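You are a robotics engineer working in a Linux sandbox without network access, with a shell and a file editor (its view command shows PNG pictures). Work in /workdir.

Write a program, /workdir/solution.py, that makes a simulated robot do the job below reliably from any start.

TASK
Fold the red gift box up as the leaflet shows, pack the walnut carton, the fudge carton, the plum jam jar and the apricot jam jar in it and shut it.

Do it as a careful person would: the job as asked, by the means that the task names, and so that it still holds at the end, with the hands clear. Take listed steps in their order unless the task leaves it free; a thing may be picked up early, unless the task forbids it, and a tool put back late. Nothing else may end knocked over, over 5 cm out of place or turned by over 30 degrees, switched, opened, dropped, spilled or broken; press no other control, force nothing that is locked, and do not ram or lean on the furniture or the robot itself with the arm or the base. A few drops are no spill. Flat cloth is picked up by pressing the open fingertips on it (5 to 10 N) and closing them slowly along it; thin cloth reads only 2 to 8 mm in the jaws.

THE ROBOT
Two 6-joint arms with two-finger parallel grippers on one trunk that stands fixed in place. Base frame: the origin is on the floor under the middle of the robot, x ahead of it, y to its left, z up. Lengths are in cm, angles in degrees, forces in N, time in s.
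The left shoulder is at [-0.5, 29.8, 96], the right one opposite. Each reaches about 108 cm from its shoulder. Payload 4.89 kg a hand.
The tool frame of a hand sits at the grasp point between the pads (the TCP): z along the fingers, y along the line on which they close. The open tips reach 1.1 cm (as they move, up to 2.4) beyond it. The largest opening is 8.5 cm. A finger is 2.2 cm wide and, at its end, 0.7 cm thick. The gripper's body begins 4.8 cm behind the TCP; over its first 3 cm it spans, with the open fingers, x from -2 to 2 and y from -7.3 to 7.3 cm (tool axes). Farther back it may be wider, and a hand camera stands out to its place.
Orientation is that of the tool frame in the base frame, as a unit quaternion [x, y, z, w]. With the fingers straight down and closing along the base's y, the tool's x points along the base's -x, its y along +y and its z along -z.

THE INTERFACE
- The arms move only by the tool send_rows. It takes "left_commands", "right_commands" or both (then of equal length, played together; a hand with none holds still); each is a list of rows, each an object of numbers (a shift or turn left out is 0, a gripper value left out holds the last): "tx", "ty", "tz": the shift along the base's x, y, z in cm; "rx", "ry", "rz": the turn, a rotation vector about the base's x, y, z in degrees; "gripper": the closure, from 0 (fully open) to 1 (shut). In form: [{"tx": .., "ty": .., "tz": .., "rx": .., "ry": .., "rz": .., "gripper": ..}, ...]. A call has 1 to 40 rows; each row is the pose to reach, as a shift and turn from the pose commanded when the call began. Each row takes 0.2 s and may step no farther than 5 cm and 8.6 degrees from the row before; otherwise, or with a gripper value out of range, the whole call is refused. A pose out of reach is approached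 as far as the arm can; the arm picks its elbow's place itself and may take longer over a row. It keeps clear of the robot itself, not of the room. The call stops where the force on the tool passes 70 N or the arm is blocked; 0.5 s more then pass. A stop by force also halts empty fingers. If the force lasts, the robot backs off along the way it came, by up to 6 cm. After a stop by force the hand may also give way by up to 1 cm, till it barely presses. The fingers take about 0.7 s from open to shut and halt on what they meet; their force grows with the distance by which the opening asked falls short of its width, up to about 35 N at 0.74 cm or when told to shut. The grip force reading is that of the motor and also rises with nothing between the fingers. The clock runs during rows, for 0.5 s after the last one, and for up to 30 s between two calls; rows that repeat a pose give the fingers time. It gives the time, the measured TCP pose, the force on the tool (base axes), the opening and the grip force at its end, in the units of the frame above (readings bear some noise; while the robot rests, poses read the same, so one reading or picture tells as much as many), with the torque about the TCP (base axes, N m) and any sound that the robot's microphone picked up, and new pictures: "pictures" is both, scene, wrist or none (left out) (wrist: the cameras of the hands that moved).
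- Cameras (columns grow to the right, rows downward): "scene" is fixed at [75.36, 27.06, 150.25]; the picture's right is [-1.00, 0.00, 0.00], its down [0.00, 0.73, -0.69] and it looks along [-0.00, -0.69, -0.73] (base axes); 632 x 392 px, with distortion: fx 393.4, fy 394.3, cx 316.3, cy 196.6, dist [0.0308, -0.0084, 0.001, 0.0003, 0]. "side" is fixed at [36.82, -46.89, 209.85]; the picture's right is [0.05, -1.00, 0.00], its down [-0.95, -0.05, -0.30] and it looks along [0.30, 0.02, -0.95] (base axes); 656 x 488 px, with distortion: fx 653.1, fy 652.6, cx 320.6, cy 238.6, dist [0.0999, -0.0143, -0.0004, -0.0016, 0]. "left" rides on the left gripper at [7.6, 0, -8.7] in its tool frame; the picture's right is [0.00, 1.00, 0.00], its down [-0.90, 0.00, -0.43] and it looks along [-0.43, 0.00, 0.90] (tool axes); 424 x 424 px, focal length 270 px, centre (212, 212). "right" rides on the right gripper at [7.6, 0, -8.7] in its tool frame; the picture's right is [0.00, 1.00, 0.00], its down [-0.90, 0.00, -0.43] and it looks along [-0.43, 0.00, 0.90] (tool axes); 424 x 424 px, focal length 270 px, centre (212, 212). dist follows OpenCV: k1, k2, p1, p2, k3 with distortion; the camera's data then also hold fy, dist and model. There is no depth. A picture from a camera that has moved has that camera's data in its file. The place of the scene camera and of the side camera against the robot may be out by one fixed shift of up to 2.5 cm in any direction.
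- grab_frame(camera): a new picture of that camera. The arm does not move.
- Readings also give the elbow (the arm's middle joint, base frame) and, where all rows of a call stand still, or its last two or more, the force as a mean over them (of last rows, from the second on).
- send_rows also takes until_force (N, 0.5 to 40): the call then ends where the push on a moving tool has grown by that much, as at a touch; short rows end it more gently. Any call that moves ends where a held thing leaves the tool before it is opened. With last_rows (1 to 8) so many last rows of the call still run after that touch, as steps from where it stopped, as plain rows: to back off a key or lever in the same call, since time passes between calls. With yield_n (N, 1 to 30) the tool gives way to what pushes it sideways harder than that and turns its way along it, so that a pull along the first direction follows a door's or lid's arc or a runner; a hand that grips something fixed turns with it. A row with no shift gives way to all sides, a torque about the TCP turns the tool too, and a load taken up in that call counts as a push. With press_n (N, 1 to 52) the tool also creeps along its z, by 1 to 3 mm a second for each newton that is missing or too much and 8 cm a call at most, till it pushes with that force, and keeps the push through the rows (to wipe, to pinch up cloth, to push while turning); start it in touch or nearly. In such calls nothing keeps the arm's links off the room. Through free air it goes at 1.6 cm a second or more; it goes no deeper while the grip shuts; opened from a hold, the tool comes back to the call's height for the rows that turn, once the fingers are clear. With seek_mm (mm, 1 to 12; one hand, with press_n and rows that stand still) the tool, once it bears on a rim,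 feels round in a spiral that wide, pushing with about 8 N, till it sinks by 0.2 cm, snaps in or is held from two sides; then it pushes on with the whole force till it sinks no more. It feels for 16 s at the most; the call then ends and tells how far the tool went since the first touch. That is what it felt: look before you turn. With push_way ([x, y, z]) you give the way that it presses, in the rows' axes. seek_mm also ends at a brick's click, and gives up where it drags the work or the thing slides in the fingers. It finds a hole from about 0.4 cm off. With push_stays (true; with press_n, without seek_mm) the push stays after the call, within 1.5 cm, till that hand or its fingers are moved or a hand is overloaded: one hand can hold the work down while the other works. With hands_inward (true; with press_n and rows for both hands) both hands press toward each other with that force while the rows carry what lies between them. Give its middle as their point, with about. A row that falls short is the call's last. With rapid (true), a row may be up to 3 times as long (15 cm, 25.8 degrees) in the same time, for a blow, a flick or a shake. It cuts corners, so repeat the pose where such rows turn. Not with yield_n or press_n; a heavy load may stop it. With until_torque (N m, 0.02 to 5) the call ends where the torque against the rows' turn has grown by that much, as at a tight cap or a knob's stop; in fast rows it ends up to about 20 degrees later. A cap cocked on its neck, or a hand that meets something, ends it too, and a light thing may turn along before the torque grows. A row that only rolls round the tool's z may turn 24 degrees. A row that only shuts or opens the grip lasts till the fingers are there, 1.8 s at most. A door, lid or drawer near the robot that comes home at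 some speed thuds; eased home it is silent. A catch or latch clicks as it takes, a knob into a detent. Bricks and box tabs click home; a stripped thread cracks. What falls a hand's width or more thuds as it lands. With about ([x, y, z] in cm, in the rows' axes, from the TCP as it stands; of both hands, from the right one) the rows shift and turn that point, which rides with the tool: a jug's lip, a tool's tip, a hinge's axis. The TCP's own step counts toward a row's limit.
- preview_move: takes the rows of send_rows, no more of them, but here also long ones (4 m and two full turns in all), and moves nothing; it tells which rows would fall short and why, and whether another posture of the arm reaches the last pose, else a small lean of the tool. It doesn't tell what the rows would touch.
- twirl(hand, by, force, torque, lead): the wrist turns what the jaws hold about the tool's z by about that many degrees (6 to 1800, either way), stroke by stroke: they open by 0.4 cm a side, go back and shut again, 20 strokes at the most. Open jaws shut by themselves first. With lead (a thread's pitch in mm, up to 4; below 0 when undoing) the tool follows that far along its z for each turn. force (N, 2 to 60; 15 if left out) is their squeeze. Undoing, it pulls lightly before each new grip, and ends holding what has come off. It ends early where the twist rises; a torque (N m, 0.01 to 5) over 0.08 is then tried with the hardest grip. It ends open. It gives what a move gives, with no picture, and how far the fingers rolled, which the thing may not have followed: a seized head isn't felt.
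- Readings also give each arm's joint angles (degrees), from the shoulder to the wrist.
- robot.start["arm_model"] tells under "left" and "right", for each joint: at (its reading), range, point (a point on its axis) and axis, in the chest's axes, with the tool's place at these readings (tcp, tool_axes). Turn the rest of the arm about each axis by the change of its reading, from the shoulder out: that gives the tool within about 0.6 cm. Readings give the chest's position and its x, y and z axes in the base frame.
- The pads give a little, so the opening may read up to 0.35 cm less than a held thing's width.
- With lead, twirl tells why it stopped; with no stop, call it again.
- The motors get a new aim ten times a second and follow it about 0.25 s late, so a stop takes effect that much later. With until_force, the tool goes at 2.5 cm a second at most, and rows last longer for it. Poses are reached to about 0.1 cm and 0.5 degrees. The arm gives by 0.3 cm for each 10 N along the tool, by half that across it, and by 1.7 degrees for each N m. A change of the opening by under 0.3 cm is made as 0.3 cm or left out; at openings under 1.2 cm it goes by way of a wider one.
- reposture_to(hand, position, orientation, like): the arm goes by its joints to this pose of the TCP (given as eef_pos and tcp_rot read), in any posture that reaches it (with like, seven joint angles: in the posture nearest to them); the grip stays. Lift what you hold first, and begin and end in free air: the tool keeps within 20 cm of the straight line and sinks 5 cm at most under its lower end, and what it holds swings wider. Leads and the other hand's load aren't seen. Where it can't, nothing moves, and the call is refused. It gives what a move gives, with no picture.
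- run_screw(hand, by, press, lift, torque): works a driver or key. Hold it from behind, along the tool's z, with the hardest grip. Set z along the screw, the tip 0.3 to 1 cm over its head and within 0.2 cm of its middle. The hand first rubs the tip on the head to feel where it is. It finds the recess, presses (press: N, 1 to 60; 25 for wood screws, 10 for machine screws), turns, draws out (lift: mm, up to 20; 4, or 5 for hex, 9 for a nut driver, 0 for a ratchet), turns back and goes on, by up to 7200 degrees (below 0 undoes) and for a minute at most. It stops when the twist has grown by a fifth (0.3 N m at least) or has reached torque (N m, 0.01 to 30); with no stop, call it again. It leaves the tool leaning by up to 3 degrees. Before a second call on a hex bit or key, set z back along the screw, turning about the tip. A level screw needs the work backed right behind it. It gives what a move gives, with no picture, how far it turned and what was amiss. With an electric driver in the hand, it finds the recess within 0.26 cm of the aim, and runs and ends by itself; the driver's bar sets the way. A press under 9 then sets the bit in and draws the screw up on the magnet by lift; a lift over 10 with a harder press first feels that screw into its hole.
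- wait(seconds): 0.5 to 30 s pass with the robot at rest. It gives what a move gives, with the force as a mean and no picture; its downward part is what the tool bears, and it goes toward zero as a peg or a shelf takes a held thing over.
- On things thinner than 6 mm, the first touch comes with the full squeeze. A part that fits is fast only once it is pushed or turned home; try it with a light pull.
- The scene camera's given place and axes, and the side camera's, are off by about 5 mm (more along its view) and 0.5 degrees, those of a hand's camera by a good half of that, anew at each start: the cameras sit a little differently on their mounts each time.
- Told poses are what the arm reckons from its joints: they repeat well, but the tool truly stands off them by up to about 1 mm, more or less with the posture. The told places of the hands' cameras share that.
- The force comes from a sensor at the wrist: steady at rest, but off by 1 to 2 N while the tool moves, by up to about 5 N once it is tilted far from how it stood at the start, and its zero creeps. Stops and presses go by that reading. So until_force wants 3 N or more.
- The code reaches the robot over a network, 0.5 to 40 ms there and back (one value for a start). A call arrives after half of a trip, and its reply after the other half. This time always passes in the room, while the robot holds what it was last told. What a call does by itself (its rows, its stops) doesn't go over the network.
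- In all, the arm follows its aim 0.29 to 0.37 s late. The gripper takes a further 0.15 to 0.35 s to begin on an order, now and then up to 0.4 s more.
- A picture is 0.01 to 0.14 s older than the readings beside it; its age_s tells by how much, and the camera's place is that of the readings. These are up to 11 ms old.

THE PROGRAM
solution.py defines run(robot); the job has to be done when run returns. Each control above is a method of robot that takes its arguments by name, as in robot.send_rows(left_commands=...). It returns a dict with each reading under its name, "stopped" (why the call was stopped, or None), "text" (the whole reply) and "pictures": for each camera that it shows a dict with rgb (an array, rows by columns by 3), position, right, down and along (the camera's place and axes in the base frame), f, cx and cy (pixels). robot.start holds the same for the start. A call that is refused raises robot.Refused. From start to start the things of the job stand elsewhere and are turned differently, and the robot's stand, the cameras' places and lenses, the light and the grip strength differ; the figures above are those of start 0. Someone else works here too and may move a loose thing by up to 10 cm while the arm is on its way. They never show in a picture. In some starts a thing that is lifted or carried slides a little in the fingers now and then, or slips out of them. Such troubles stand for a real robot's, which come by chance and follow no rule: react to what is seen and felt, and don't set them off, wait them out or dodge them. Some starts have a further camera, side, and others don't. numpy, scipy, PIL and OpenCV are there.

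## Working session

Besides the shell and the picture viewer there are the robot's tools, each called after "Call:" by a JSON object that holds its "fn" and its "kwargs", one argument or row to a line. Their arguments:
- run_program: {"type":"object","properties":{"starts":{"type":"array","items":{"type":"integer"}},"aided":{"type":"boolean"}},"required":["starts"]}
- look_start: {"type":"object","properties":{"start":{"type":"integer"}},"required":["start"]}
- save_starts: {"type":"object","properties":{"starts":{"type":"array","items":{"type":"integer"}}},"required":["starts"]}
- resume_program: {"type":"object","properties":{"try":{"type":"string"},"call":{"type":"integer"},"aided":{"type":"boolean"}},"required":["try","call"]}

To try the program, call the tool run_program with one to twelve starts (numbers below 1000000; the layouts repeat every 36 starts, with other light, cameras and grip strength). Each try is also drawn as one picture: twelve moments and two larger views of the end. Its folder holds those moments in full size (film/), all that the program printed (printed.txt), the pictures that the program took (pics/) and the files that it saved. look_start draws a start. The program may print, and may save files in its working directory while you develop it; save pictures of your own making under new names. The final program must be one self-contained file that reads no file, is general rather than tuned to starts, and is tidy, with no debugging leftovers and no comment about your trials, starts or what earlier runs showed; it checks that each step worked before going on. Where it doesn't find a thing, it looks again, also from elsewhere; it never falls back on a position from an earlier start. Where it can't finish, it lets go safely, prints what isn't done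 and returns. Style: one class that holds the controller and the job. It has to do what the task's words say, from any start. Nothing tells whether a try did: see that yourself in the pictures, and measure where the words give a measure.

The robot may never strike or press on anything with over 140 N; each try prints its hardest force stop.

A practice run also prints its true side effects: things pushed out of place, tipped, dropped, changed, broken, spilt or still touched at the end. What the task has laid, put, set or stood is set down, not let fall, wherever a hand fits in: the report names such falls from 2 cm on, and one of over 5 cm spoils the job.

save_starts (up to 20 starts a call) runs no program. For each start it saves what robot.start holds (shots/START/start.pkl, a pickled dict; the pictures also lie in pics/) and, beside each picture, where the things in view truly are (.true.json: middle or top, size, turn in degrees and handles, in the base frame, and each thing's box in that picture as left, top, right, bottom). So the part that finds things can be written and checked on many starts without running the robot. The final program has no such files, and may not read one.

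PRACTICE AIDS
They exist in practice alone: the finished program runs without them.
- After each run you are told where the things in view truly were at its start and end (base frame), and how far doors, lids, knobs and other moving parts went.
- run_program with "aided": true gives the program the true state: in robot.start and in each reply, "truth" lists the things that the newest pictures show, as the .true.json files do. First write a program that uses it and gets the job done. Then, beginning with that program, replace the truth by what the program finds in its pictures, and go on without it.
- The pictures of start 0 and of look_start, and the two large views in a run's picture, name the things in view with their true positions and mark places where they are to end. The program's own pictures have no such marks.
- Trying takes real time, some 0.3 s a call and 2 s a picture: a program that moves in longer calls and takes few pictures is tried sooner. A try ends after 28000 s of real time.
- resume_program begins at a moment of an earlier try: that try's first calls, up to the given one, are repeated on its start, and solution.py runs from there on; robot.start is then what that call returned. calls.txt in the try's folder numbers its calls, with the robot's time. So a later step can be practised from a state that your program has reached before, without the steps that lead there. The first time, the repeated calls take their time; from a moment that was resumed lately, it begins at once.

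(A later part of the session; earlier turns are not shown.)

```bash
cd /workdir; ls; wc -l src/*; diff src/d_job.py dev/src_068/d_job.py
```

```text
__pycache__
dev
dev_aided_backup
pics
runs
shots
solution.py
src
start0
tools
view
  129 src/a_head.py
  160 src/b_motion.py
  305 src/c_vision.py
  630 src/d_job.py
   74 src/z_debug.py
 1298 total
177c177
<         self.hold(LEFT, 3, 3.5, tilt=30, gap=SHUT)
---
>         self.hold(LEFT, 5, 3.5, tilt=30)
```

```bash
cd /workdir; cat src/a_head.py src/b_motion.py
```

```text
"""Folds the red gift box, packs two cartons and two jam jars in it and shuts it.

Lengths are in cm, angles in degrees, forces in N. The box has its own frame: its origin is
on the table under the middle of the bottom, u runs toward the lid, v to the left and w up.
"""
import math
import re

import cv2
import numpy as np
from scipy.optimize import least_squares
from scipy.spatial.transform import Rotation

LEFT, RIGHT = 'left', 'right'
HANDS = (LEFT, RIGHT)
SIDE = {LEFT: 1, RIGHT: -1}
OTHER = {LEFT: RIGHT, RIGHT: LEFT}
X, Y, Z = np.eye(3)
DOWN = np.diag([-1.0, 1.0, -1.0])

STILL = (None,)
OPEN, SHUT = 8.52, 0.0

TIP = 2.42                                  # the shut fingertips beyond the TCP
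FINGER = 1.1                                # half a finger's width
STIFFNESS = np.array([66.0, 66.0, 33.0])    # of the arm along the tool's axes, N per cm
CAMERA_AT = np.array([7.6, 0.0, -8.7])      # a hand's camera in its tool frame
CAMERA_AXES = Rotation.from_euler('zy', [90, -25.5], degrees=True).as_matrix()

TABLE = 74.0
CARD = 0.27
HALF = CARD / 2
WORK_PLACE = dict(x=68.0, y=-23.0, yaw=0.0)  # where both arms reach all of the blank
TRAY_PLACE = dict(x=73.0, y=-22.0, yaw=0.0)  # where both have room in front of the lid
STAND_BY = {LEFT: np.array([55.0, 25.0, 104.0]), RIGHT: np.array([58.0, -55.0, 104.0])}
SHELF = [np.array([x, y], float) for y in (-78, -69) for x in (65, 74, 83)]  # spots for goods that are in the way

# Sights that cover the table: the camera's place, the point it looks at and its roll.
SURVEY = [
    ((66, -50, 116), (86, -52, TABLE), 0),
    ((78, -24, 116), (80, -42, TABLE), -75),
    ((66, -18, 114), (92, -12, TABLE), 0),
    ((68, -42, 116), (80, -15, TABLE), 75),
    ((68, -32, 116), (86, -32, TABLE), 0),
]

# Where the hands' cameras go, from the middle of the box, to see its flaps.
BLANK_EYES = {LEFT: (-6, 20, 38), RIGHT: (-6, -20, 38)}
TRAY_EYES = {LEFT: (-12, 20, 40), RIGHT: (-12, -20, 40)}
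LID_EYES = {LEFT: (-7, 26, 33), RIGHT: (-20, -8, 34)}
IN_SIGHT = ((66, -28, TABLE), (74, -14, TABLE))  # how far they can follow the box


def vec(*values):
    return np.array(values, float)


def unit(v):
    return np.asarray(v, float) / np.linalg.norm(v)


def heading(angle):
    return vec(math.cos(math.radians(angle)), math.sin(math.radians(angle)))


def turn(axis, angle):
    """Rotation matrix about an axis."""
    return cv2.Rodrigues(unit(axis) * math.radians(angle))[0]


def tool_axes(fingers, closing):
    """Tool orientation from the direction of the fingers and the line on which they close."""
    z = unit(fingers)
    y = unit(closing - z * (closing @ z))
    return np.column_stack([np.cross(y, z), y, z])


def tip_length(gap):
    """How far the fingertips reach beyond the TCP at an opening."""
    return math.sqrt(5.7 ** 2 - (gap / 2 - 0.55) ** 2) - 3.25


def closure(gap):
    return float(np.interp(gap, [0, 2.08, 4.28, 6.4, 8.52], [1, 0.75, 0.5, 0.25, 0]))


def cutting_plan():
    """The flat blank: panel -> (parent, point on the crease, outward direction, outline)."""
    def mirror(points):
        return points + [(u, -v) for u, v in points[::-1]]

    plan = {
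        'bottom': (None, None, None, mirror([(-6.15, 9.8), (6.15, 9.8)])),
        'front wall': ('bottom', (-6.15, 0), (-1, 0), mirror([(-6.15, 9.5), (-12.7, 9.5)])),
        'back wall': ('bottom', (6.15, 0), (1, 0), mirror([(6.15, 9.5), (12.7, 9.5)])),
        'lid': ('back wall', (12.7, 0), (1, 0), mirror([(12.7, 8.7), (24.7, 8.7)])),
        'tuck': ('lid', (24.7, 0), (1, 0), mirror([(24.7, 8.2), (28.6, 8.2), (30.0, 7.6), (30.6, 6.2)])),
    }
    ear = [(6.4, 9.5), (12.45, 9.5), (12.25, 12.7), (10.9, 15.15), (6.4, 15.15)]
    wing = [(12.9, 8.7), (13.7, 10.7), (15.65, 12.7), (18.1, 14.35), (21.9, 14.35), (24.0, 8.7)]
    for hand, s in SIDE.items():
        for name, parent, crease, outline in (
                ('front ear', 'front wall', 9.5, [(-u, v) for u, v in ear]),
                ('back ear', 'back wall', 9.5, ear),
                ('outer wall', 'bottom', 9.8, [(-6.25, 9.8), (6.25, 9.8), (6.25, 16.43), (-6.25, 16.43)]),
                ('rim', f'{hand} outer wall', 16.43, [(-6.25, 16.43), (6.25, 16.43), (6.25, 17.12), (-6.25, 17.12)]),
                ('inner wall', f'{hand} rim', 17.12, [(-5.8, 17.12), (5.8, 17.12), (5.55, 23.45), (-5.55, 23.45)]),
                ('wing', 'lid', 8.7, wing)):
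            plan[f'{hand} {name}'] = (parent, (0, crease * s), (0, s), [(u, v * s) for u, v in outline])
    return plan


PANELS = cutting_plan()
FLAPS = [name for name in PANELS if name != 'bottom']
TRAY = [name for name in FLAPS if name.split()[-1] in ('wall', 'ear', 'rim')]
PLACE = ['x', 'y', 'yaw']

# name -> (range of hues, least saturations to try, size, height at which the colour begins)
GOODS = {
    'walnut carton': ((80, 170), (0.2, 0.13, 0.08), (7.5, 4.5, 2.2), 0.0),
    'fudge carton': ((31, 65), (0.45, 0.36, 0.28), (7.5, 4.5, 2.2), 0.0),
    'plum jam jar': ((250, 310), (0.28, 0.18), (4.2, 4.2, 4.1), 3.1),
    'apricot jam jar': ((13, 35), (0.6, 0.5, 0.4), (4.2, 4.2, 4.1), 2.4),
}
PACKED_U = dict(zip(GOODS, (0.4, 0.4, 3.0, -2.2)))
CARTON_V = 5.2  # the cartons lie on either side of the jars, with a gap at the wall for the lid's wing


class GiftBoxPacker:
    """Arm control, sight and the job. A step that goes wrong raises RuntimeError."""

    def __init__(self, robot):
        self.robot = robot
        self.reply = robot.start
        self.aims = {hand: self.pose(hand) for hand in HANDS}
        self.mounts = {hand: np.zeros(6) for hand in HANDS}
        self.box = None
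        self.locked = {}
        self.goods = {}
        self.pressing = {}
        self.carrying = False
        self.heard = ''

    # ------------------------------------------------------------ arms

    def pose(self, hand):
        return vec(*self.reply[f'{hand}_eef_pos']), Rotation.from_quat(self.reply[f'{hand}_tcp_rot']).as_matrix()

    def force(self, hand):
        return vec(*self.reply[f'{hand}_contact_force'])

    def gap(self, hand):
        return self.reply[f'{hand}_finger_gap']

    def pushed_for(self, hand):
        """The pose that a loaded arm is aiming at."""
        position, axes = self.pose(hand)
        return position - axes @ (self.force(hand) @ axes / STIFFNESS), axes

    def interpolate(self, ways, step, twist):
        """Cuts waypoints (position, axes, opening; None keeps the last) into rows, in time for all hands."""
        poses = {hand: [(*self.aims[hand], None)] for hand in ways}
        for targets in zip(*ways.values()):
            legs = []
            for hand, target in zip(ways, targets):
                position, axes, gap = (*target, None, None)[:3]
                start, start_axes, _ = poses[hand][-1]
                shift = np.zeros(3) if position is None else position - start
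                spin = np.zeros(3) if axes is None else Rotation.from_matrix(axes @ start_axes.T).as_rotvec()
                legs.append((hand, start, start_axes, shift, spin, gap))
            count = max(math.ceil(max(np.linalg.norm(shift) / step, np.degrees(np.linalg.norm(spin)) / twist, 1) - 1e-6)
                        for _, _, _, shift, spin, _ in legs)
            for hand, start, start_axes, shift, spin, gap in legs:
                poses[hand] += [(start + shift * k / count, cv2.Rodrigues(spin * k / count)[0] @ start_axes, gap)
                                for k in range(1, count + 1)]
        return {hand: way[1:] for hand, way in poses.items()}

    def row(self, hand, position, axes, gap=None):
        start, start_axes = self.aims[hand]
        spin = Rotation.from_matrix(axes @ start_axes.T).as_rotvec(degrees=True)
        row = dict(zip(('tx', 'ty', 'tz', 'rx', 'ry', 'rz'), map(float, (*(position - start), *spin))))
        return row if gap is None else {**row, 'gripper': closure(gap)}

    def play(self, ways, step=4.0, twist=8.0, **options):
        """Moves hands through their waypoints together. True if it ended early at a touch."""
        poses = self.interpolate(ways, step, twist)
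        self.pressing = {hand: force for hand, force in self.pressing.items() if hand not in ways}
        part = {hand: way[:36] for hand, way in poses.items()}
        self.reply = self.robot.send_rows(
            **{f'{hand}_commands': [self.row(hand, *pose) for pose in way] for hand, way in part.items()}, **options)
        stopped, text = self.reply['stopped'], self.reply['text']
        self.heard += ' '.join(re.findall(r'heard: .*', text))
        short = 'out of reach' in text
        for hand, way in part.items():
            if stopped or short:
                self.aims[hand] = self.pose(hand)
            else:
                self.aims[hand] = self.pushed_for(hand) if 'press_n' in options else way[-1][:2]
        done = 36
        if short:
            raise RuntimeError('a pose was out of reach')
        if stopped and 'left the tool' in stopped:
            if self.carrying:
                raise RuntimeError('the load slipped out of the fingers')
            done = int(re.search(r'row (\d+)', stopped).group(1))
            poses = {hand: way if done < len(way) else way + way[-1:] for hand, way in poses.items()}
            for hand, force in list(self.pressing.items()):
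                self.hold_down(hand, force)
        elif stopped and 'changed by' in stopped:
            return True
        elif stopped:
            raise RuntimeError('the arm met something')
        rest = {hand: way[done:] for hand, way in poses.items()}
        return all(rest.values()) and self.play(rest, step, twist, **options)

    def move(self, hand, *way, **options):
        return self.play({hand: way}, **options)

    def grip(self, hand, gap):
        self.move(hand, (None, None, gap))

    def reach(self, targets, **options):
        """Moves through free air to {hand: (position, axes[, opening])} and makes sure of arriving."""
        self.play({hand: [target, STILL] for hand, target in targets.items()}, **options)
        for _ in range(4):
            poses = {hand: self.pose(hand) for hand in targets}
            late = {hand: target for hand, target in targets.items()
                    if np.linalg.norm(poses[hand][0] - target[0]) > 0.12
                    or Rotation.from_matrix(poses[hand][1] @ target[1].T).magnitude() > math.radians(0.8)}
            if not late:
                return
            if any(np.linalg.norm(self.force(hand)) > 12 for hand in late):
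                raise RuntimeError('the arm met something')
            self.play({hand: [STILL] * 3 for hand in late})
            self.aims.update({hand: self.pose(hand) for hand in late})
            self.play({hand: [target, STILL] for hand, target in late.items()})
        if any(np.linalg.norm(self.pose(hand)[0] - target[0]) > 0.4 for hand, target in targets.items()):
            raise RuntimeError('the arm did not arrive')

    def rise(self, hand, height):
        position = self.aims[hand][0]
        if position[2] < TABLE + height - 0.1:
            self.move(hand, (vec(*position[:2], TABLE + height),))

    def travel(self, hand, position, axes, gap=None, height=14):
        """Up to a height over the table, across, and straight down to a pose."""
        self.rise(hand, height)
        self.reach({hand: (vec(*position[:2], max(position[2], TABLE + height)), axes, gap)})
        self.reach({hand: (position, axes)}, step=3.0)

    def back_off(self, hand, distance):
        position, axes = self.aims[hand]
        self.move(hand, (position - distance * axes[:, 2],))

    def press_down(self, hand, force, gap=None, rows=7, **options):
        self.move(hand, *[(None, None, gap)] * rows, press_n=force, push_way=[0, 0, -1], **options)

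    def hold_down(self, hand, force, gap=None):
        """Presses down and keeps the push while the other hand works."""
        self.press_down(hand, force, gap, push_stays=True)
        self.pressing[hand] = force

    def bear_on(self, hand, way, force, travel):
        """Inches sideways till the hand pushes with about that force; False if it meets nothing."""
        unloaded, start = self.force(hand), self.aims[hand][0]
        while (self.aims[hand][0] - start) @ way < travel:
            missing = force - (unloaded - self.force(hand)) @ way
            if missing < 0.15 * force:
                return True
            self.move(hand, (self.aims[hand][0] + way * (missing / STIFFNESS[0] + 0.02),), STILL)
        return False

    def lift_off(self, hand, height=14):
        """Ends a press and takes the hand up."""
        self.move(hand, (self.pose(hand)[0] + 0.6 * Z,), STILL)
        self.aims[hand] = self.pose(hand)
        self.rise(hand, height)

    def stand_by(self, hand):
        """Takes a hand out of the other one's way."""
        self.rise(hand, 24)
        self.reach({hand: (STAND_BY[hand], DOWN, OPEN)})

    def can_reach(self, hand, *poses):
        text = self.robot.preview_move(**{f'{hand}_commands': [self.row(hand, *pose) for pose in poses]})['text']
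        return 'short by' not in text

    def dwell(self, seconds):
        self.reply = self.robot.wait(seconds=seconds)
```

```bash
cd /workdir; cat src/c_vision.py
```

```text
    # ------------------------------------------------------------ model of the box

    def placements(self, box):
        """Rotation and shift that take each panel from the flat blank to the base frame."""
        placed = {'bottom': (turn(Z, box['yaw']), vec(box['x'], box['y'], TABLE + HALF))}
        for name in FLAPS:
            parent, crease, (du, dv), _ = PANELS[name]
            axes, shift = placed[parent]
            fold, pivot = turn(vec(dv, -du, 0), box[name]), vec(*crease, 0)
            placed[name] = axes @ fold, shift + axes @ (pivot - fold @ pivot)
        return placed

    def on_panel(self, name, u, v, angles):
        """A point of a panel and the panel's axes, with some creases at other angles."""
        axes, shift = self.placements({**self.box, **angles})[name]
        return shift + axes @ vec(u, v, 0), axes

    def box_axes(self):
        return turn(Z, self.box['yaw'])

    def at(self, u, v, w):
        return vec(self.box['x'], self.box['y'], TABLE) + self.box_axes() @ vec(u, v, w)

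    # ------------------------------------------------------------ pictures

    def make_view(self, hand, picture):
        """A wrist picture, balanced on its grey parts and split into red, dark and the rest."""
        rgb = np.asarray(picture['rgb'], np.float32)
        high, low = rgb.max(2), rgb.min(2)
        grey = (high - low < 0.25 * high) & (low > 70) & (high < 245)
        if grey.sum() > 500:
            cast = np.median(rgb[grey] / rgb[grey].mean(1, keepdims=True), 0)
            rgb = rgb / cast.astype(np.float32)
        soft = cv2.GaussianBlur(rgb, (0, 0), 0.8)
        hue, saturation, value = cv2.split(cv2.cvtColor(soft, cv2.COLOR_RGB2HSV))
        saturation[saturation * value < 12] = 0
        red = (saturation > 0.33) & ((hue < 13) | (hue > 340))
        return dict(
            hand=hand, hue=hue, saturation=saturation, red=red, blind=(value < 45) & ~red,
            redness=soft[..., 0] - np.maximum(soft[..., 1], soft[..., 2]),
            position=vec(*picture['position']), f=picture['f'], centre=vec(picture['cx'], picture['cy']) - 0.5,
            axes=np.column_stack([picture['right'], picture['down'], picture['along']]))

    def look(self, sights):
        """Takes the hands' cameras to {hand: (place, point to look at, roll)} and returns their views."""
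        targets = {}
        for hand, (eye, target, roll) in sights.items():
            axes = tool_axes(vec(*target) - eye, turn(Z, roll) @ Y) @ turn(Z, 90) @ CAMERA_AXES.T
            targets[hand] = (eye - axes @ CAMERA_AT, axes, OPEN)
            self.rise(hand, 22)
        self.reach(targets)
        return [self.snap(hand) for hand in sights]

    def snap(self, hand):
        return self.make_view(hand, self.robot.grab_frame(camera=hand)['pictures'][hand])

    def camera(self, view, mounts=None):
        """Place and axes of a view's camera, corrected for how it sits on its mount."""
        mount = (mounts or self.mounts)[view['hand']]
        return view['position'] + view['axes'] @ mount[:3], view['axes'] @ cv2.Rodrigues(np.radians(mount[3:]))[0]

    def project(self, view, points, mounts=None):
        position, axes = self.camera(view, mounts)
        local = (points - position) @ axes
        return view['centre'] + view['f'] * local[..., :2] / np.maximum(local[..., 2:], 1.0)

    def unproject(self, view, pixels, height):
        """Where the rays through some pixels meet a level plane over the table."""
        position, axes = self.camera(view)
        flat = (np.atleast_2d(pixels) - view['centre']) / view['f']
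        rays = np.column_stack([flat, np.ones(len(flat))]) @ axes.T
        return position + rays * (TABLE + height - position[2]) / np.minimum(rays[:, 2:], -0.05)

    # ------------------------------------------------------------ finding the box

    def silhouette(self, view, placed, scale=1.0):
        mask = np.zeros([int(n * scale) for n in view['red'].shape], np.uint8)
        outlines = [shift + np.array(PANELS[name][3]) @ axes[:, :2].T for name, (axes, shift) in placed.items()]
        pixels = (self.project(view, np.vstack(outlines)) + 0.5) * scale - 0.5
        for corners in np.split(pixels, np.cumsum([len(o) for o in outlines])[:-1]):
            cv2.fillConvexPoly(mask, np.round(corners * 8).astype(np.int32), 1, shift=3)
        return mask

    def mismatch(self, views, box):
        """Share of the seen area where the model and the red in the pictures disagree."""
        placed, wrong, total = self.placements(box), 0, 1
        for view in views:
            model = self.silhouette(view, placed, 0.5).astype(bool)
            red, seen = view['red'][::2, ::2], ~view['blind'][::2, ::2]
            wrong += np.count_nonzero((model ^ red) & seen)
            total += np.count_nonzero(red)
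        return wrong / total

    def rough_place(self, views, box):
        """Slides and turns the model till it covers the red best."""
        best = self.mismatch(views, box)
        for step in (4, 2, 1, 0.5):
            for _ in range(8):
                trials = [{**box, key: box[key] + sign * step * (3 if key == 'yaw' else 1)}
                          for key in PLACE for sign in (1, -1)]
                scores = [self.mismatch(views, trial) for trial in trials]
                if min(scores) >= best:
                    break
                best, box = min(scores), trials[int(np.argmin(scores))]
        return box

    def rough_angles(self, views, box, flaps):
        """Tries each flap over its whole range; without clear evidence it keeps its angle."""
        for name in flaps:
            angles = [box[name]] + list(range(0, 105, 8))
            scores = [self.mismatch(views, {**box, name: a}) + 2e-5 * abs(a - box[name]) for a in angles]
            box = {**box, name: angles[int(np.argmin(scores))]}
        return box

    def edge_points(self, view, box, reach):
        """Points on the model's outline with their normals, the red edges found there, and how many show."""
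        placed = self.placements(box)
        eye, mask = self.camera(view)[0], self.silhouette(view, placed)
        names, points, tangents = [], [], []
        for name, (axes, shift) in placed.items():
            corners = np.column_stack([PANELS[name][3], np.zeros(len(PANELS[name][3]))])
            local_eye = (eye - shift) @ axes
            for a, b in zip(corners, np.roll(corners, -1, 0)):
                outward = np.cross(b - a, Z)
                outward *= np.sign(outward @ (a - corners.mean(0)))
                face = np.sign(local_eye[2]) * (-1 if outward @ (local_eye - a) > 0 else 1)
                count = int(np.linalg.norm(b - a) / 0.6)
                for k in range(1, count):
                    names.append(name)
                    points.append(a + (b - a) * k / count + Z * face * HALF)
                    tangents.append(unit(b - a))
        names, points = np.array(names), np.array(points)
        pixels = self.project(view, self.carry_points(placed, names, points))
        along = self.project(view, self.carry_points(placed, names, points + 0.1 * np.array(tangents))) - pixels
        normals = along[:, ::-1] * (1, -1) / (np.linalg.norm(along, axis=1, keepdims=True) + 1e-9)

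        def sample(image, offsets):
            grid = (pixels[:, None] + normals[:, None] * np.asarray(offsets)[:, None]).astype(np.float32)
            return cv2.remap(image.astype(np.float32), grid[..., 0], grid[..., 1], cv2.INTER_LINEAR,
                             borderMode=cv2.BORDER_CONSTANT, borderValue=math.nan)

        normals *= np.where(sample(mask, [3]) > 0.5, -1, 1)
        usable = (sample(mask, [-3.5])[:, 0] > 0.5) & (sample(mask, [2, 3.5, 5]).max(1) < 0.5)
        showing = np.count_nonzero(usable & (sample(view['blind'], [-3, 3]).max(1) < 0.5))
        offsets = np.arange(-reach - 2.5, reach + 2.6, 0.5)
        redness, red, blind = (sample(view[key], offsets) for key in ('redness', 'red', 'blind'))
        drop = np.nan_to_num(redness[:, 3:-7] - redness[:, 7:-3])
        valid = (red[:, :-10] > 0.5) & (red[:, 10:] < 0.5) & (blind[:, 10:] < 0.5)
        best = np.argmax(valid * drop / (1 + (offsets[5:-5] / reach) ** 2), 1)
        rows = np.arange(len(best))
        usable &= valid[rows, best] & (drop[rows, best] > 8)
        inside, outside = redness[rows, best], redness[rows, best + 10]
        window = redness[rows[:, None], best[:, None] + np.arange(11)]
        share = np.clip((window - outside[:, None]) / np.maximum(inside - outside, 1)[:, None], 0, 1)
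        found = offsets[best] + 0.5 * (share.sum(1) - 0.5)
        usable &= np.isfinite(found)
        return names[usable], points[usable], normals[usable], (pixels + normals * found[:, None])[usable], showing

    def carry_points(self, placed, names, points):
        carried = np.empty_like(points)
        for name, (axes, shift) in placed.items():
            chosen = names == name
            carried[chosen] = shift + points[chosen] @ axes.T
        return carried

    def fine_fit(self, views, box, flaps, calibrate=False):
        """Fits place, crease angles and, if asked, the cameras' mounts to the red edges.

        Also gives the share of the outline that agrees, in the view where it is least."""
        keys = PLACE + list(flaps)
        hands = HANDS if calibrate else ()
        prior = np.concatenate([[box[key] for key in keys]] + [np.zeros(6) for _ in hands])
        slack = np.concatenate([[5, 5, 15], np.full(len(flaps), 4.0)] + [[0.1] * 3 + [0.1] * 3 for _ in hands])
        state = np.concatenate([prior[:len(keys)]] + [self.mounts[hand] for hand in hands])

        def unpack(x):
            return {**box, **dict(zip(keys, x))}, {**self.mounts, **dict(zip(hands, x[len(keys):].reshape(-1, 6)))}

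        def errors(x):
            trial, mounts = unpack(x)
            placed = self.placements(trial)
            return np.concatenate([
                ((self.project(view, self.carry_points(placed, names, points), mounts) - found) * normals).sum(1)
                for view, (names, points, normals, found, _) in zip(views, edges)])

        for reach, tolerance in ((12, 4), (8, 2), (5, 1), (3, 0.6), (3, 0.6)):
            edges = [self.edge_points(view, unpack(state)[0], reach) for view in views]
            for _ in range(2):
                error = errors(state)
                slope = np.column_stack([(errors(state + 0.01 * e) - error) / 0.01 for e in np.eye(len(state))])
                weighted = slope.T / (1 + (error / tolerance) ** 2)
                state = state - np.linalg.solve(weighted @ slope + np.diag(slack ** -2.0),
                                                weighted @ error + (state - prior) / slack ** 2)
            self.mounts = unpack(state)[1]
        close = np.split(np.abs(errors(state)) < 2, np.cumsum([len(edge[0]) for edge in edges])[:-1])
        return unpack(state)[0], min((hits.sum() + 1) / (edge[4] + 10) for hits, edge in zip(close, edges))

    def first_guess(self, views):
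        """The flat blank, from the middle of the largest red patch and a sweep through all turns."""
        patches = []
        for view in views:
            count, labels, stats, middles = cv2.connectedComponentsWithStats(view['red'].astype(np.uint8))
            patches += [(stats[k, cv2.CC_STAT_AREA], self.unproject(view, middles[k], 0)[0]) for k in range(1, count)]
        if not patches:
            return None
        middle = max(patches, key=lambda patch: patch[0])[1]
        guesses = []
        for yaw in range(-180, 180, 30):
            x, y = middle[:2] - 5 * heading(yaw)
            guesses.append(self.rough_place(views, dict.fromkeys(FLAPS, 0.0) | dict(x=x, y=y, yaw=yaw)))
        return min(guesses, key=lambda guess: self.mismatch(views, guess))

    def survey(self):
        """Finds the blank and the goods, and how the two cameras sit on their mounts."""
        for lift in (0, 3, 6):
            self.stand_by(RIGHT)
            views = self.look({LEFT: (vec(66, -8, 113 + lift), (82, -26, TABLE), 0)})
            self.stand_by(LEFT)
            for eye, target, roll in SURVEY:
                views += self.look({RIGHT: (vec(*eye) + lift * Z, target, roll)})
            self.mounts = {hand: np.zeros(6) for hand in HANDS}
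            guess = self.first_guess(views[-1:]) or self.first_guess(views)
            if guess:
                self.box, agreement = self.fine_fit(views, self.rough_place(views, guess), [], calibrate=True)
                if agreement > 0.7:
                    for name in GOODS:
                        if not self.spot(name, views[1:]):
                            self.search(name)
                    return
        raise RuntimeError('the flat box is not to be seen')

    def inspect(self, expected=None, eyes=None):
        """Looks at the box and brings its model up to date; expected holds the flaps that were worked on."""
        expected, eyes = expected or {}, eyes or (LID_EYES if self.locked else BLANK_EYES)
        loose = [name for name in FLAPS if name not in self.locked]
        for attempt, offset in enumerate((vec(0, 0, 0), vec(-4, 2, 4), vec(3, -2, 6))):
            middle, target = np.clip(self.at(0, 0, 0), *IN_SIGHT), self.at(6, 0, 6 if self.locked else 0)
            views = self.look({hand: (middle + eye + offset * (1, SIDE[hand], 1), target + 0.15 * eye[1] * Y, 0)
                               for hand, eye in eyes.items()})
            box = {**self.box, **expected, **self.locked}
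            for flaps in (expected, loose if attempt else expected):
                box = self.rough_place(views, self.rough_angles(views, box, flaps))
            box, agreement = self.fine_fit(views, box, loose)
            if agreement > 0.62:
                self.box = box
                return views
        raise RuntimeError('the box does not look as it should')

    # ------------------------------------------------------------ finding the goods

    def patches(self, view, name):
        """Outlines of the whole patches that have the colour of one of the goods."""
        (low, high), saturations = GOODS[name][:2]
        for least in saturations:
            mask = ((view['saturation'] > least) & (view['hue'] > low) & (view['hue'] < high)).astype(np.uint8)
            mask = cv2.morphologyEx(mask, cv2.MORPH_CLOSE, np.ones((3, 3), np.uint8))
            mask = cv2.morphologyEx(mask, cv2.MORPH_OPEN, np.ones((5, 5) if 'jar' in name else (3, 3), np.uint8))
            for contour in cv2.findContours(mask, cv2.RETR_EXTERNAL, cv2.CHAIN_APPROX_NONE)[0]:
                if cv2.contourArea(cv2.convexHull(contour)) > 150 and 1 < contour.min() and contour.max() < len(mask) - 2:
                    yield contour[:, 0].astype(float)

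    def find_in_view(self, view, name, floor):
        """Fits a carton's or jar's shape to each patch of its colour: [(misfit, (x, y, yaw))], best first."""
        size, lower = GOODS[name][2:]
        ways = np.array([heading(a) for a in range(0, 360, 15)])
        ring = ways if 'jar' in name else np.array([(1, 1), (1, -1), (-1, -1), (-1, 1)])
        shape = np.array([(*(p * size[:2] / 2), floor + h) for p in ring for h in (lower, size[2])])
        fits = []
        for pixels in self.patches(view, name):
            support = (pixels @ ways.T).max(0)

            def errors(x):
                corners = self.project(view, shape @ turn(Z, x[2]).T + vec(x[0], x[1], TABLE))
                return np.append((corners @ ways.T).max(0) + x[3] - support, 2 * x[3])

            x, y, _ = self.unproject(view, pixels.mean(0), floor + (lower + size[2]) / 2)[0]
            fit = min((least_squares(errors, [x, y, yaw, 0], max_nfev=15) for yaw in (-60, 0, 60)), key=lambda f: f.cost)
            x, y, yaw, _ = fit.x
            misfit = np.sqrt(np.mean(fit.fun ** 2)) * np.linalg.norm(vec(x, y, TABLE) - view['position']) / view['f']
            if y < 18 and ('jar' in name or self.shows_label(view, vec(x, y, TABLE + floor + size[2]))):
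                fits.append((misfit, vec(x, y, (yaw + 90) % 180 - 90 if 'carton' in name else 0)))
        return sorted(fits, key=lambda fit: fit[0])

    def shows_label(self, view, top):
        column, row = np.round(self.project(view, top)).astype(int)
        patch = np.s_[max(row - 4, 0):row + 5, max(column - 4, 0):column + 5]
        return np.count_nonzero((view['saturation'][patch] < 0.3) & ~view['blind'][patch]) > 50

    def spot(self, name, views, floor=0.0):
        """Notes where one of the goods lies if a view shows it."""
        fits = [fit for view in views for fit in self.find_in_view(view, name, floor) if fit[0] < 0.32]
        if fits:
            self.goods[name] = min(fits, key=lambda fit: fit[0])[1]
        return bool(fits)

    def search(self, name):
        """Looks for one of the goods round the place where it was last seen, then all over the table."""
        sights = list(SURVEY) + [((60, -62, 112), (76, -70, TABLE), 0), ((66, -8, 112), (78, 0, TABLE), 20)]
        if name in self.goods:
            sights.sort(key=lambda sight: np.linalg.norm(self.goods[name][:2] - sight[1][:2]))
        for eye, target, roll in sights:
            if self.spot(name, self.look({RIGHT: (vec(*eye), target, roll)})):
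                return
        raise RuntimeError(f'the {name} is not to be seen')
```

```bash
cd /workdir; sed -n 1,330p src/d_job.py
```

```text
    # ------------------------------------------------------------ trying and checking

    def ensure(self, what, action, done, tries=4):
        """Does an action till its check holds; after trouble it lets go and looks at the box anew."""
        trouble = 'the check failed'
        for _ in range(tries):
            if done():
                return
            try:
                action()
            except RuntimeError as error:
                trouble = error
                self.let_go()
                self.inspect({name: self.box[name] for name in FLAPS if name not in self.locked})
                self.stand_by(LEFT)
        if not done():
            raise RuntimeError(f'could not {what}: {trouble}')

    def let_go(self):
        """Sets down what is carried, opens both hands a little and takes them up and apart."""
        loaded, self.carrying = self.carrying and self.gap(RIGHT) > 3.5, False
        for hand in sorted(HANDS, key=lambda h: (h in self.pressing, -self.pose(h)[0][2])):
            try:
                if loaded and hand == RIGHT:
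                    self.move(hand, (vec(*self.pose(hand)[0][:2], TABLE + 2.6),), until_force=4, step=0.4)
                self.grip(hand, min(self.gap(hand) + 1.5, OPEN))
                self.lift_off(hand, 28)
                self.stand_by(hand)
            except RuntimeError:
                continue

    # ------------------------------------------------------------ moving the goods

    def grasp_pose(self, name, place, lean, floor=0.0):
        """The tool at goods that lie at (x, y, yaw), leaning about the line on which the jaws close."""
        axes = turn(Z, place[2]) @ turn(Y, -lean) @ DOWN
        tips = vec(*place[:2], TABLE + floor + (0.9 if 'carton' in name else 2.8))
        return tips - tip_length(4.3) * axes[:, 2], axes

    def least_lean(self, name):
        """How far the right hand has to lean to reach one of the goods."""
        place = self.goods[name]
        if 'jar' in name:
            place[2] = math.degrees(math.atan2(place[1] + 42, place[0])) if place[1] > -42 else 0
        for lean in (20, 27, 34, 41):
            position, axes = self.grasp_pose(name, place + (1, 0, 0), lean)
            if self.can_reach(RIGHT, (position + 12 * Z, axes), (position, axes)):
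                return lean
        raise RuntimeError(f'the {name} is out of reach')

    def holds(self, name):
        return abs(self.gap(RIGHT) - GOODS[name][2][1]) < 0.45

    def pick(self, name, height):
        """Looks at one of the goods from close by, takes it and returns the tool's lean."""
        for _ in range(6):
            if self.is_near_box(name):
                raise RuntimeError(f'the {name} lies too near the walls of the box')
            lean, before = self.least_lean(name), self.goods[name].copy()
            position, axes = self.grasp_pose(name, before, lean)
            self.travel(RIGHT, position + 8 * Z - 3 * axes[:, 2], axes, OPEN, height)
            if not self.spot(name, [self.snap(RIGHT)]):
                self.search(name)
                continue
            if np.linalg.norm(self.goods[name][:2] - before[:2]) > 1.5:
                continue
            if 'jar' in name:
                self.goods[name][2] = before[2]
            position, axes = self.grasp_pose(name, self.goods[name], lean)
            self.reach({RIGHT: (position + 3.5 * Z, axes, 7.2)})
            if not self.move(RIGHT, (position,), until_force=6):
                self.grip(RIGHT, SHUT)
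                if self.holds(name):
                    self.carrying = True
                    return lean
            self.grip(RIGHT, 7.2)
        raise RuntimeError(f'the {name} could not be gripped')

    def headroom(self, name, start, end):
        """How high a load has to be carried to clear the other goods between two places."""
        way = [start[:2] + (end[:2] - start[:2]) * k for k in np.linspace(0, 1, 30)]
        return 1.2 + max([GOODS[other][2][2] for other, place in self.goods.items()
                          if other != name and np.linalg.norm(way - place[:2], axis=1).min() < 8] + [CARD])

    def carry(self, name, *way):
        self.move(RIGHT, *way, STILL, step=2.5, twist=6.0)
        if not self.holds(name):
            raise RuntimeError(f'the {name} slipped out of the fingers')

    def set_down(self, name, position, gap):
        """Lowers the load till it stands, and lets go of it."""
        self.carrying = False
        self.move(RIGHT, (position - 0.6 * Z,), until_force=4, step=0.4)
        if not self.holds(name):
            raise RuntimeError(f'the {name} slipped out of the fingers')
        self.grip(RIGHT, gap)
        self.lift_off(RIGHT, 10)

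    def put_aside(self, name):
        others = [place[:2] for other, place in self.goods.items() if other != name]
        free = [spot for spot in SHELF if all(np.linalg.norm(spot - place) > 8.4 for place in others)]
        if not free:
            raise RuntimeError(f'there is no free spot for the {name}')
        lean = self.pick(name, 14)
        start = self.goods[name]
        spot = min(free, key=lambda s: self.headroom(name, start, s))
        lift = self.headroom(name, start, spot) * Z
        position, axes = self.grasp_pose(name, vec(*spot, 0), lean)
        self.carry(name, (self.aims[RIGHT][0] + lift,), (position + lift, axes), (position + 1.2 * Z,))
        self.set_down(name, position, 7.2)
        self.goods[name] = vec(*spot, 0)

    def in_the_way(self, name):
        x, y, _ = self.goods[name]
        return y > -66 and (x < 81 or y > -47.5)

    def clear_work_place(self):
        for name in reversed(GOODS):
            self.ensure(f'put the {name} aside', lambda: self.put_aside(name), lambda: not self.in_the_way(name))

    # ------------------------------------------------------------ creasing the blank

    def off_place(self, place=WORK_PLACE):
        return math.hypot(self.box['x'] - place['x'], self.box['y'] - place['y'])

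    def in_place(self, place):
        return self.off_place(place) < 1.5 and abs(self.box['yaw'] - place['yaw']) < 5

    def slide_blank(self):
        """Draws the blank toward the work place under the open fingertips, which slip a little on it."""
        shift = vec(WORK_PLACE['x'] + 3.5 - self.box['x'], WORK_PLACE['y'] - self.box['y'], 0)
        stroke = shift * min(1.4, 10 / np.linalg.norm(shift))
        start = self.at(1, 0, CARD + tip_length(OPEN) + 0.4) - stroke * 0.15
        self.travel(RIGHT, start, self.box_axes() @ DOWN, OPEN)
        self.press_down(RIGHT, 8, rows=5)
        self.move(RIGHT, (self.aims[RIGHT][0] + stroke,), step=0.8, press_n=8, push_way=[0, 0, -1])
        self.lift_off(RIGHT)
        self.box.update(x=self.box['x'] + 0.65 * stroke[0], y=self.box['y'] + 0.65 * stroke[1])
        self.inspect(eyes={RIGHT: (-6, -6, 40)})

    def hold(self, hand, u, v, tilt=25, gap=4.3, force=42):
        """Presses the blank on the table, the hand leaning to its own side, and keeps the push."""
        side = SIDE[hand]
        axes = turn(Z, side * max(side * self.box['yaw'], 0)) @ turn(X, -tilt * side) @ turn(Z, -90 * side) @ DOWN
        tips = self.at(u, v * side, CARD + 0.4 + FINGER * math.sin(math.radians(tilt)))
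        self.travel(hand, tips - tip_length(gap) * axes[:, 2], axes, gap, 19)
        self.hold_down(hand, force)

    def pry(self, hand, flap, u, v, radius, dwell=0):
        """Lifts a flat flap by the friction of a finger's side on its edge, then pushes it on from below.

        With a time to dwell it bends the flap past upright and holds it there; else it only starts the crease."""
        outward = self.box_axes() @ vec(*PANELS[flap][2], 0)
        edge = self.at(u, v, TIP)
        self.travel(hand, edge + (FINGER + 0.5) * outward, tool_axes(-Z, np.cross(outward, Z)), SHUT)
        flat = bool(self.box[flap] < 8)
        if flat and not self.bear_on(hand, -outward, 14, 1.6):
            raise RuntimeError(f'the edge of the {flap} was not felt')
        start = self.aims[hand][0] if flat else edge + (FINGER - 0.2) * outward

        def arc(angle, bite):
            along, up = (radius - bite) * heading(angle)
            return start + (along - radius) * outward + up * Z

        lift = [(4, 0.05), (10, 0.1), (17, 0.17), (24, 0.22), (30, 0.27), (30, 0.27), (30, -0.8), (12, -0.8), (1, -0.8)]
        push = [(1, -0.8), (1, 0.1), (1, 0.1), (8, 0.2), (16, 0.25), (24, 0.3), (32, 0.3)]
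        push += [(40, 0.4), (48, 0.55), (56, 0.7), (68, 1.1), (84, 1.35), (102, 1.2)] if dwell else [(45, 0.3)]
        way = [arc(*point) for point in lift * flat + push]
        self.move(hand, *[(point,) for point in way])
        if dwell:
            self.dwell(dwell)
        self.move(hand, (way[-1] + (4.5 if dwell else 1.5) * outward,))
        self.lift_off(hand)

    def lift_front_wall(self):
        self.hold(LEFT, 3, 3.5, tilt=30, gap=SHUT)
        self.pry(RIGHT, 'front wall', -12.7, 3.5, 6.55, dwell=1)
        self.lift_off(LEFT)
        self.inspect({'front wall': 55})

    def front_pinch(self, angle, v):
        tips, panel = self.on_panel('front wall', -10.0, v, {'front wall': angle})
        axes = tool_axes(panel[:, 0], -panel[:, 2])
        return tips - TIP * axes[:, 2], axes

    def take_front_wall(self, v):
        """Pinches the front wall with the right hand and stands it up."""
        now = max(self.box['front wall'], 45)
        position, axes = self.front_pinch(now, v)
        self.travel(RIGHT, position - 4 * axes[:, 2], axes, 4.3, 18)
        self.move(RIGHT, (position,), STILL)
        self.grip(RIGHT, SHUT)
        if not 0.12 < self.gap(RIGHT) < 0.7:
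            raise RuntimeError('the front wall is not between the fingers')
        self.move(RIGHT, *[self.front_pinch(a, v) for a in np.linspace(now, 88, 5)[1:]])

    def square_up(self):
        """Takes the blank to the work place by its front wall and sets that crease."""
        self.stand_by(LEFT)
        self.take_front_wall(-3)
        self.box.update(WORK_PLACE)
        self.move(RIGHT, self.front_pinch(90, -3), step=1.5, twist=3.0)
        self.move(RIGHT, *[self.front_pinch(a, -3) for a in (97, 105)])
        self.dwell(7)
        self.move(RIGHT, *[self.front_pinch(a, -3) for a in (90, 80, 70, 60)])
        self.grip(RIGHT, 3.4)
        self.back_off(RIGHT, 4)
        self.inspect({'front wall': 60})

    def lift_inner_wall(self, hand):
        self.hold(OTHER[hand], 0.5, 3.5)
        self.pry(hand, f'{hand} inner wall', 0, 23.45 * SIDE[hand], 6.33)
        self.lift_off(OTHER[hand])
        self.inspect({f'{hand} inner wall': 15})

    def fold_back_ear(self, hand):
        self.hold(OTHER[hand], 8.6, 3, tilt=30)
        self.pry(hand, f'{hand} back ear', 8.6, 15.15 * SIDE[hand], 5.65, dwell=6)
        self.lift_off(OTHER[hand])
        self.inspect({f'{hand} back ear': 62})

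    def fold_front_ear(self, hand):
        """Sweeps a fingertip from outside round the ear, which stands off the table with the front wall."""
        self.hold(OTHER[hand], 1, 3.5)
        way = [self.at(u, v * SIDE[hand], 3.6 + TIP)
               for u, v in ((-12.5, 13.5), (-7, 13.5), (-4.5, 12.5), (-3.5, 11), (-3.5, 10.1), (-3.5, 14))]
        self.travel(hand, way[0], self.box_axes() @ turn(Z, -45 * SIDE[hand]) @ DOWN, SHUT)
        self.move(hand, *[(point,) for point in way[1:-1]], step=1.5)
        self.dwell(6)
        self.move(hand, (way[-1],))
        self.lift_off(hand)
        self.lift_off(OTHER[hand])
        self.inspect({f'{hand} front ear': 59})

    def draw_back_wall(self, hand, angles, gap, radius, lean=0.0, inset=0.0, run_up=0.0):
        """Draws the back wall up with a fingertip that sweeps along the upper edge of its ear."""
        way = []
        for angle in np.linspace(*angles, int((angles[1] - angles[0]) / 8)):
            forward, up = heading(np.interp(angle, [60, 110], [0, lean]))
            fingers, closing = vec(up, 0, -forward), vec(forward, 0, up)
            u, w = vec(6.15, HALF) + radius * heading(angle)
            v = (10.75 - np.interp(angle, [65, 105], [0, inset])) * SIDE[hand]
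            place = vec(u, v, w) - tip_length(gap) * fingers + (-gap / 2 if gap else 0.47) * closing
            way.append((self.at(*place), self.box_axes() @ tool_axes(fingers, closing * SIDE[hand])))
        self.travel(hand, way[0][0] + run_up * self.box_axes() @ X, way[0][1], gap, 16)
        self.move(hand, *way, step=0.6)

    def crease_back_wall(self):
        self.hold(LEFT, -1.5, 2, gap=0.8, force=40)
        self.draw_back_wall(RIGHT, (10 + min(self.box['back wall'], 35), 112), SHUT, 6.35, lean=20, run_up=1.0)
        self.dwell(8)
        self.move(RIGHT, (self.aims[RIGHT][0] + vec(-1, -1, 4),))
        self.move(RIGHT, (self.aims[RIGHT][0] + vec(-2, -6, 6),))
        self.lift_off(LEFT, 19)
        self.inspect({'back wall': 38})

    def side_pose(self, hand, slope, tips, gap, u=0.0):
        """The tool pointing inward and down across a side wall; tips is (outward, up)."""
        axes = self.box_axes() @ turn(X, -SIDE[hand] * (90 - slope)) @ DOWN
        return self.at(u, tips[0] * SIDE[hand], tips[1]) - tip_length(gap) * axes[:, 2], axes, gap

    def side_wall_point(self, outer, rim, inner, depth):
        """(outward, up) of a point on the inner wall, given the three creases of a side."""
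        return vec(9.8, HALF) + 6.63 * heading(outer) + 0.69 * heading(outer + rim) + depth * heading(outer + rim + inner)

    def crease_outer_wall(self, hand):
        """Gets a finger under the lifted inner wall, takes it loosely and leads the whole side upright."""
        def scoop(v, w):
            return self.side_pose(hand, 45, vec(v, w) + 2.15 * heading(135), 4.3)

        def lead(angle, gap=1.3):
            tips = self.side_wall_point(angle, 7, 17, 3) + 0.6 * heading(angle + 100)
            return self.side_pose(hand, np.interp(angle, [23, 100], [45, 100]), tips, gap)

        self.hold(OTHER[hand], -1.2, 2.5, tilt=25 if hand == RIGHT else 12, gap=0.8, force=40)
        now = self.box[f'{hand} outer wall']
        if now < 8:
            now = 23
            tips = self.side_wall_point(now, 5, 17, 3)
            self.travel(hand, *scoop(24, 0.55))
            self.move(hand, scoop(22, 0.55), scoop(21.2, 1.5), self.side_pose(hand, 45, tips, 4.3), step=1.5)
        else:
            position, axes, gap = lead(now, 4.3)
            self.travel(hand, position - 5 * axes[:, 2], axes, gap, 22)
            self.move(hand, (position,), step=1.5)
        self.move(hand, (None, None, 1.3), STILL, STILL)
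        self.move(hand, *[lead(a) for a in np.linspace(now + 7, 103, 8)])
        self.dwell(9)
        self.move(hand, lead(85), lead(72), lead(60), (None, None, 3.0))
        self.back_off(hand, 5)
        self.rise(hand, 20)
        self.lift_off(OTHER[hand], 20)
        self.inspect({f'{hand} outer wall': 53})

    def crease(self, flap, least, action, *args):
        self.ensure(f'crease the {flap}', lambda: action(*args), lambda: self.box[flap] > least)

    def crease_blank(self):
        """Brings the blank to the work place and bends each crease, so that the walls go up together."""
        self.ensure('draw the blank closer', self.slide_blank, lambda: self.off_place() < 5.8, 6)
        self.crease('front wall', 35, self.lift_front_wall)
        self.ensure('square up the blank', self.square_up, lambda: self.in_place(WORK_PLACE) and self.box['front wall'] > 42)
        for hand in HANDS:
            self.crease(f'{hand} inner wall', 9, self.lift_inner_wall, hand)
            self.crease(f'{hand} back ear', 52, self.fold_back_ear, hand)
            self.crease(f'{hand} front ear', 50, self.fold_front_ear, hand)
        self.crease('back wall', 28, self.crease_back_wall)
        for hand in (RIGHT, LEFT):
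            self.crease(f'{hand} outer wall', 46, self.crease_outer_wall, hand)

    # ------------------------------------------------------------ making the tray

    def stand_walls_up(self):
        """Stands front and back wall up; the left hand ends pressing on their two left ears.

        It then spreads its fingers, for walls that lean inward would block the side wall's rim."""
        self.take_front_wall(-5.5)
        self.draw_back_wall(LEFT, (self.box['back wall'] + 7, 116), 7.0, 6.55, inset=1.25)
        self.hold_down(LEFT, 28)
        self.grip(RIGHT, 2.5)
        self.rise(RIGHT, 20)
        self.hold_down(LEFT, 20)
        self.hold_down(LEFT, 20, gap=8.0)
        self.box.update({'front wall': 87, 'back wall': 87})
        self.box.update({f'{hand} {ear} ear': 84 for hand in HANDS for ear in ('front', 'back')})

    def book_pose(self, hand, outer, rim, inner, depth):
        """The jaws astride a side wall's rim, one tip on the outer wall and one on the inner."""
        inside = self.side_wall_point(outer, rim, inner, depth) + HALF * heading(outer + rim + inner - 90)
```

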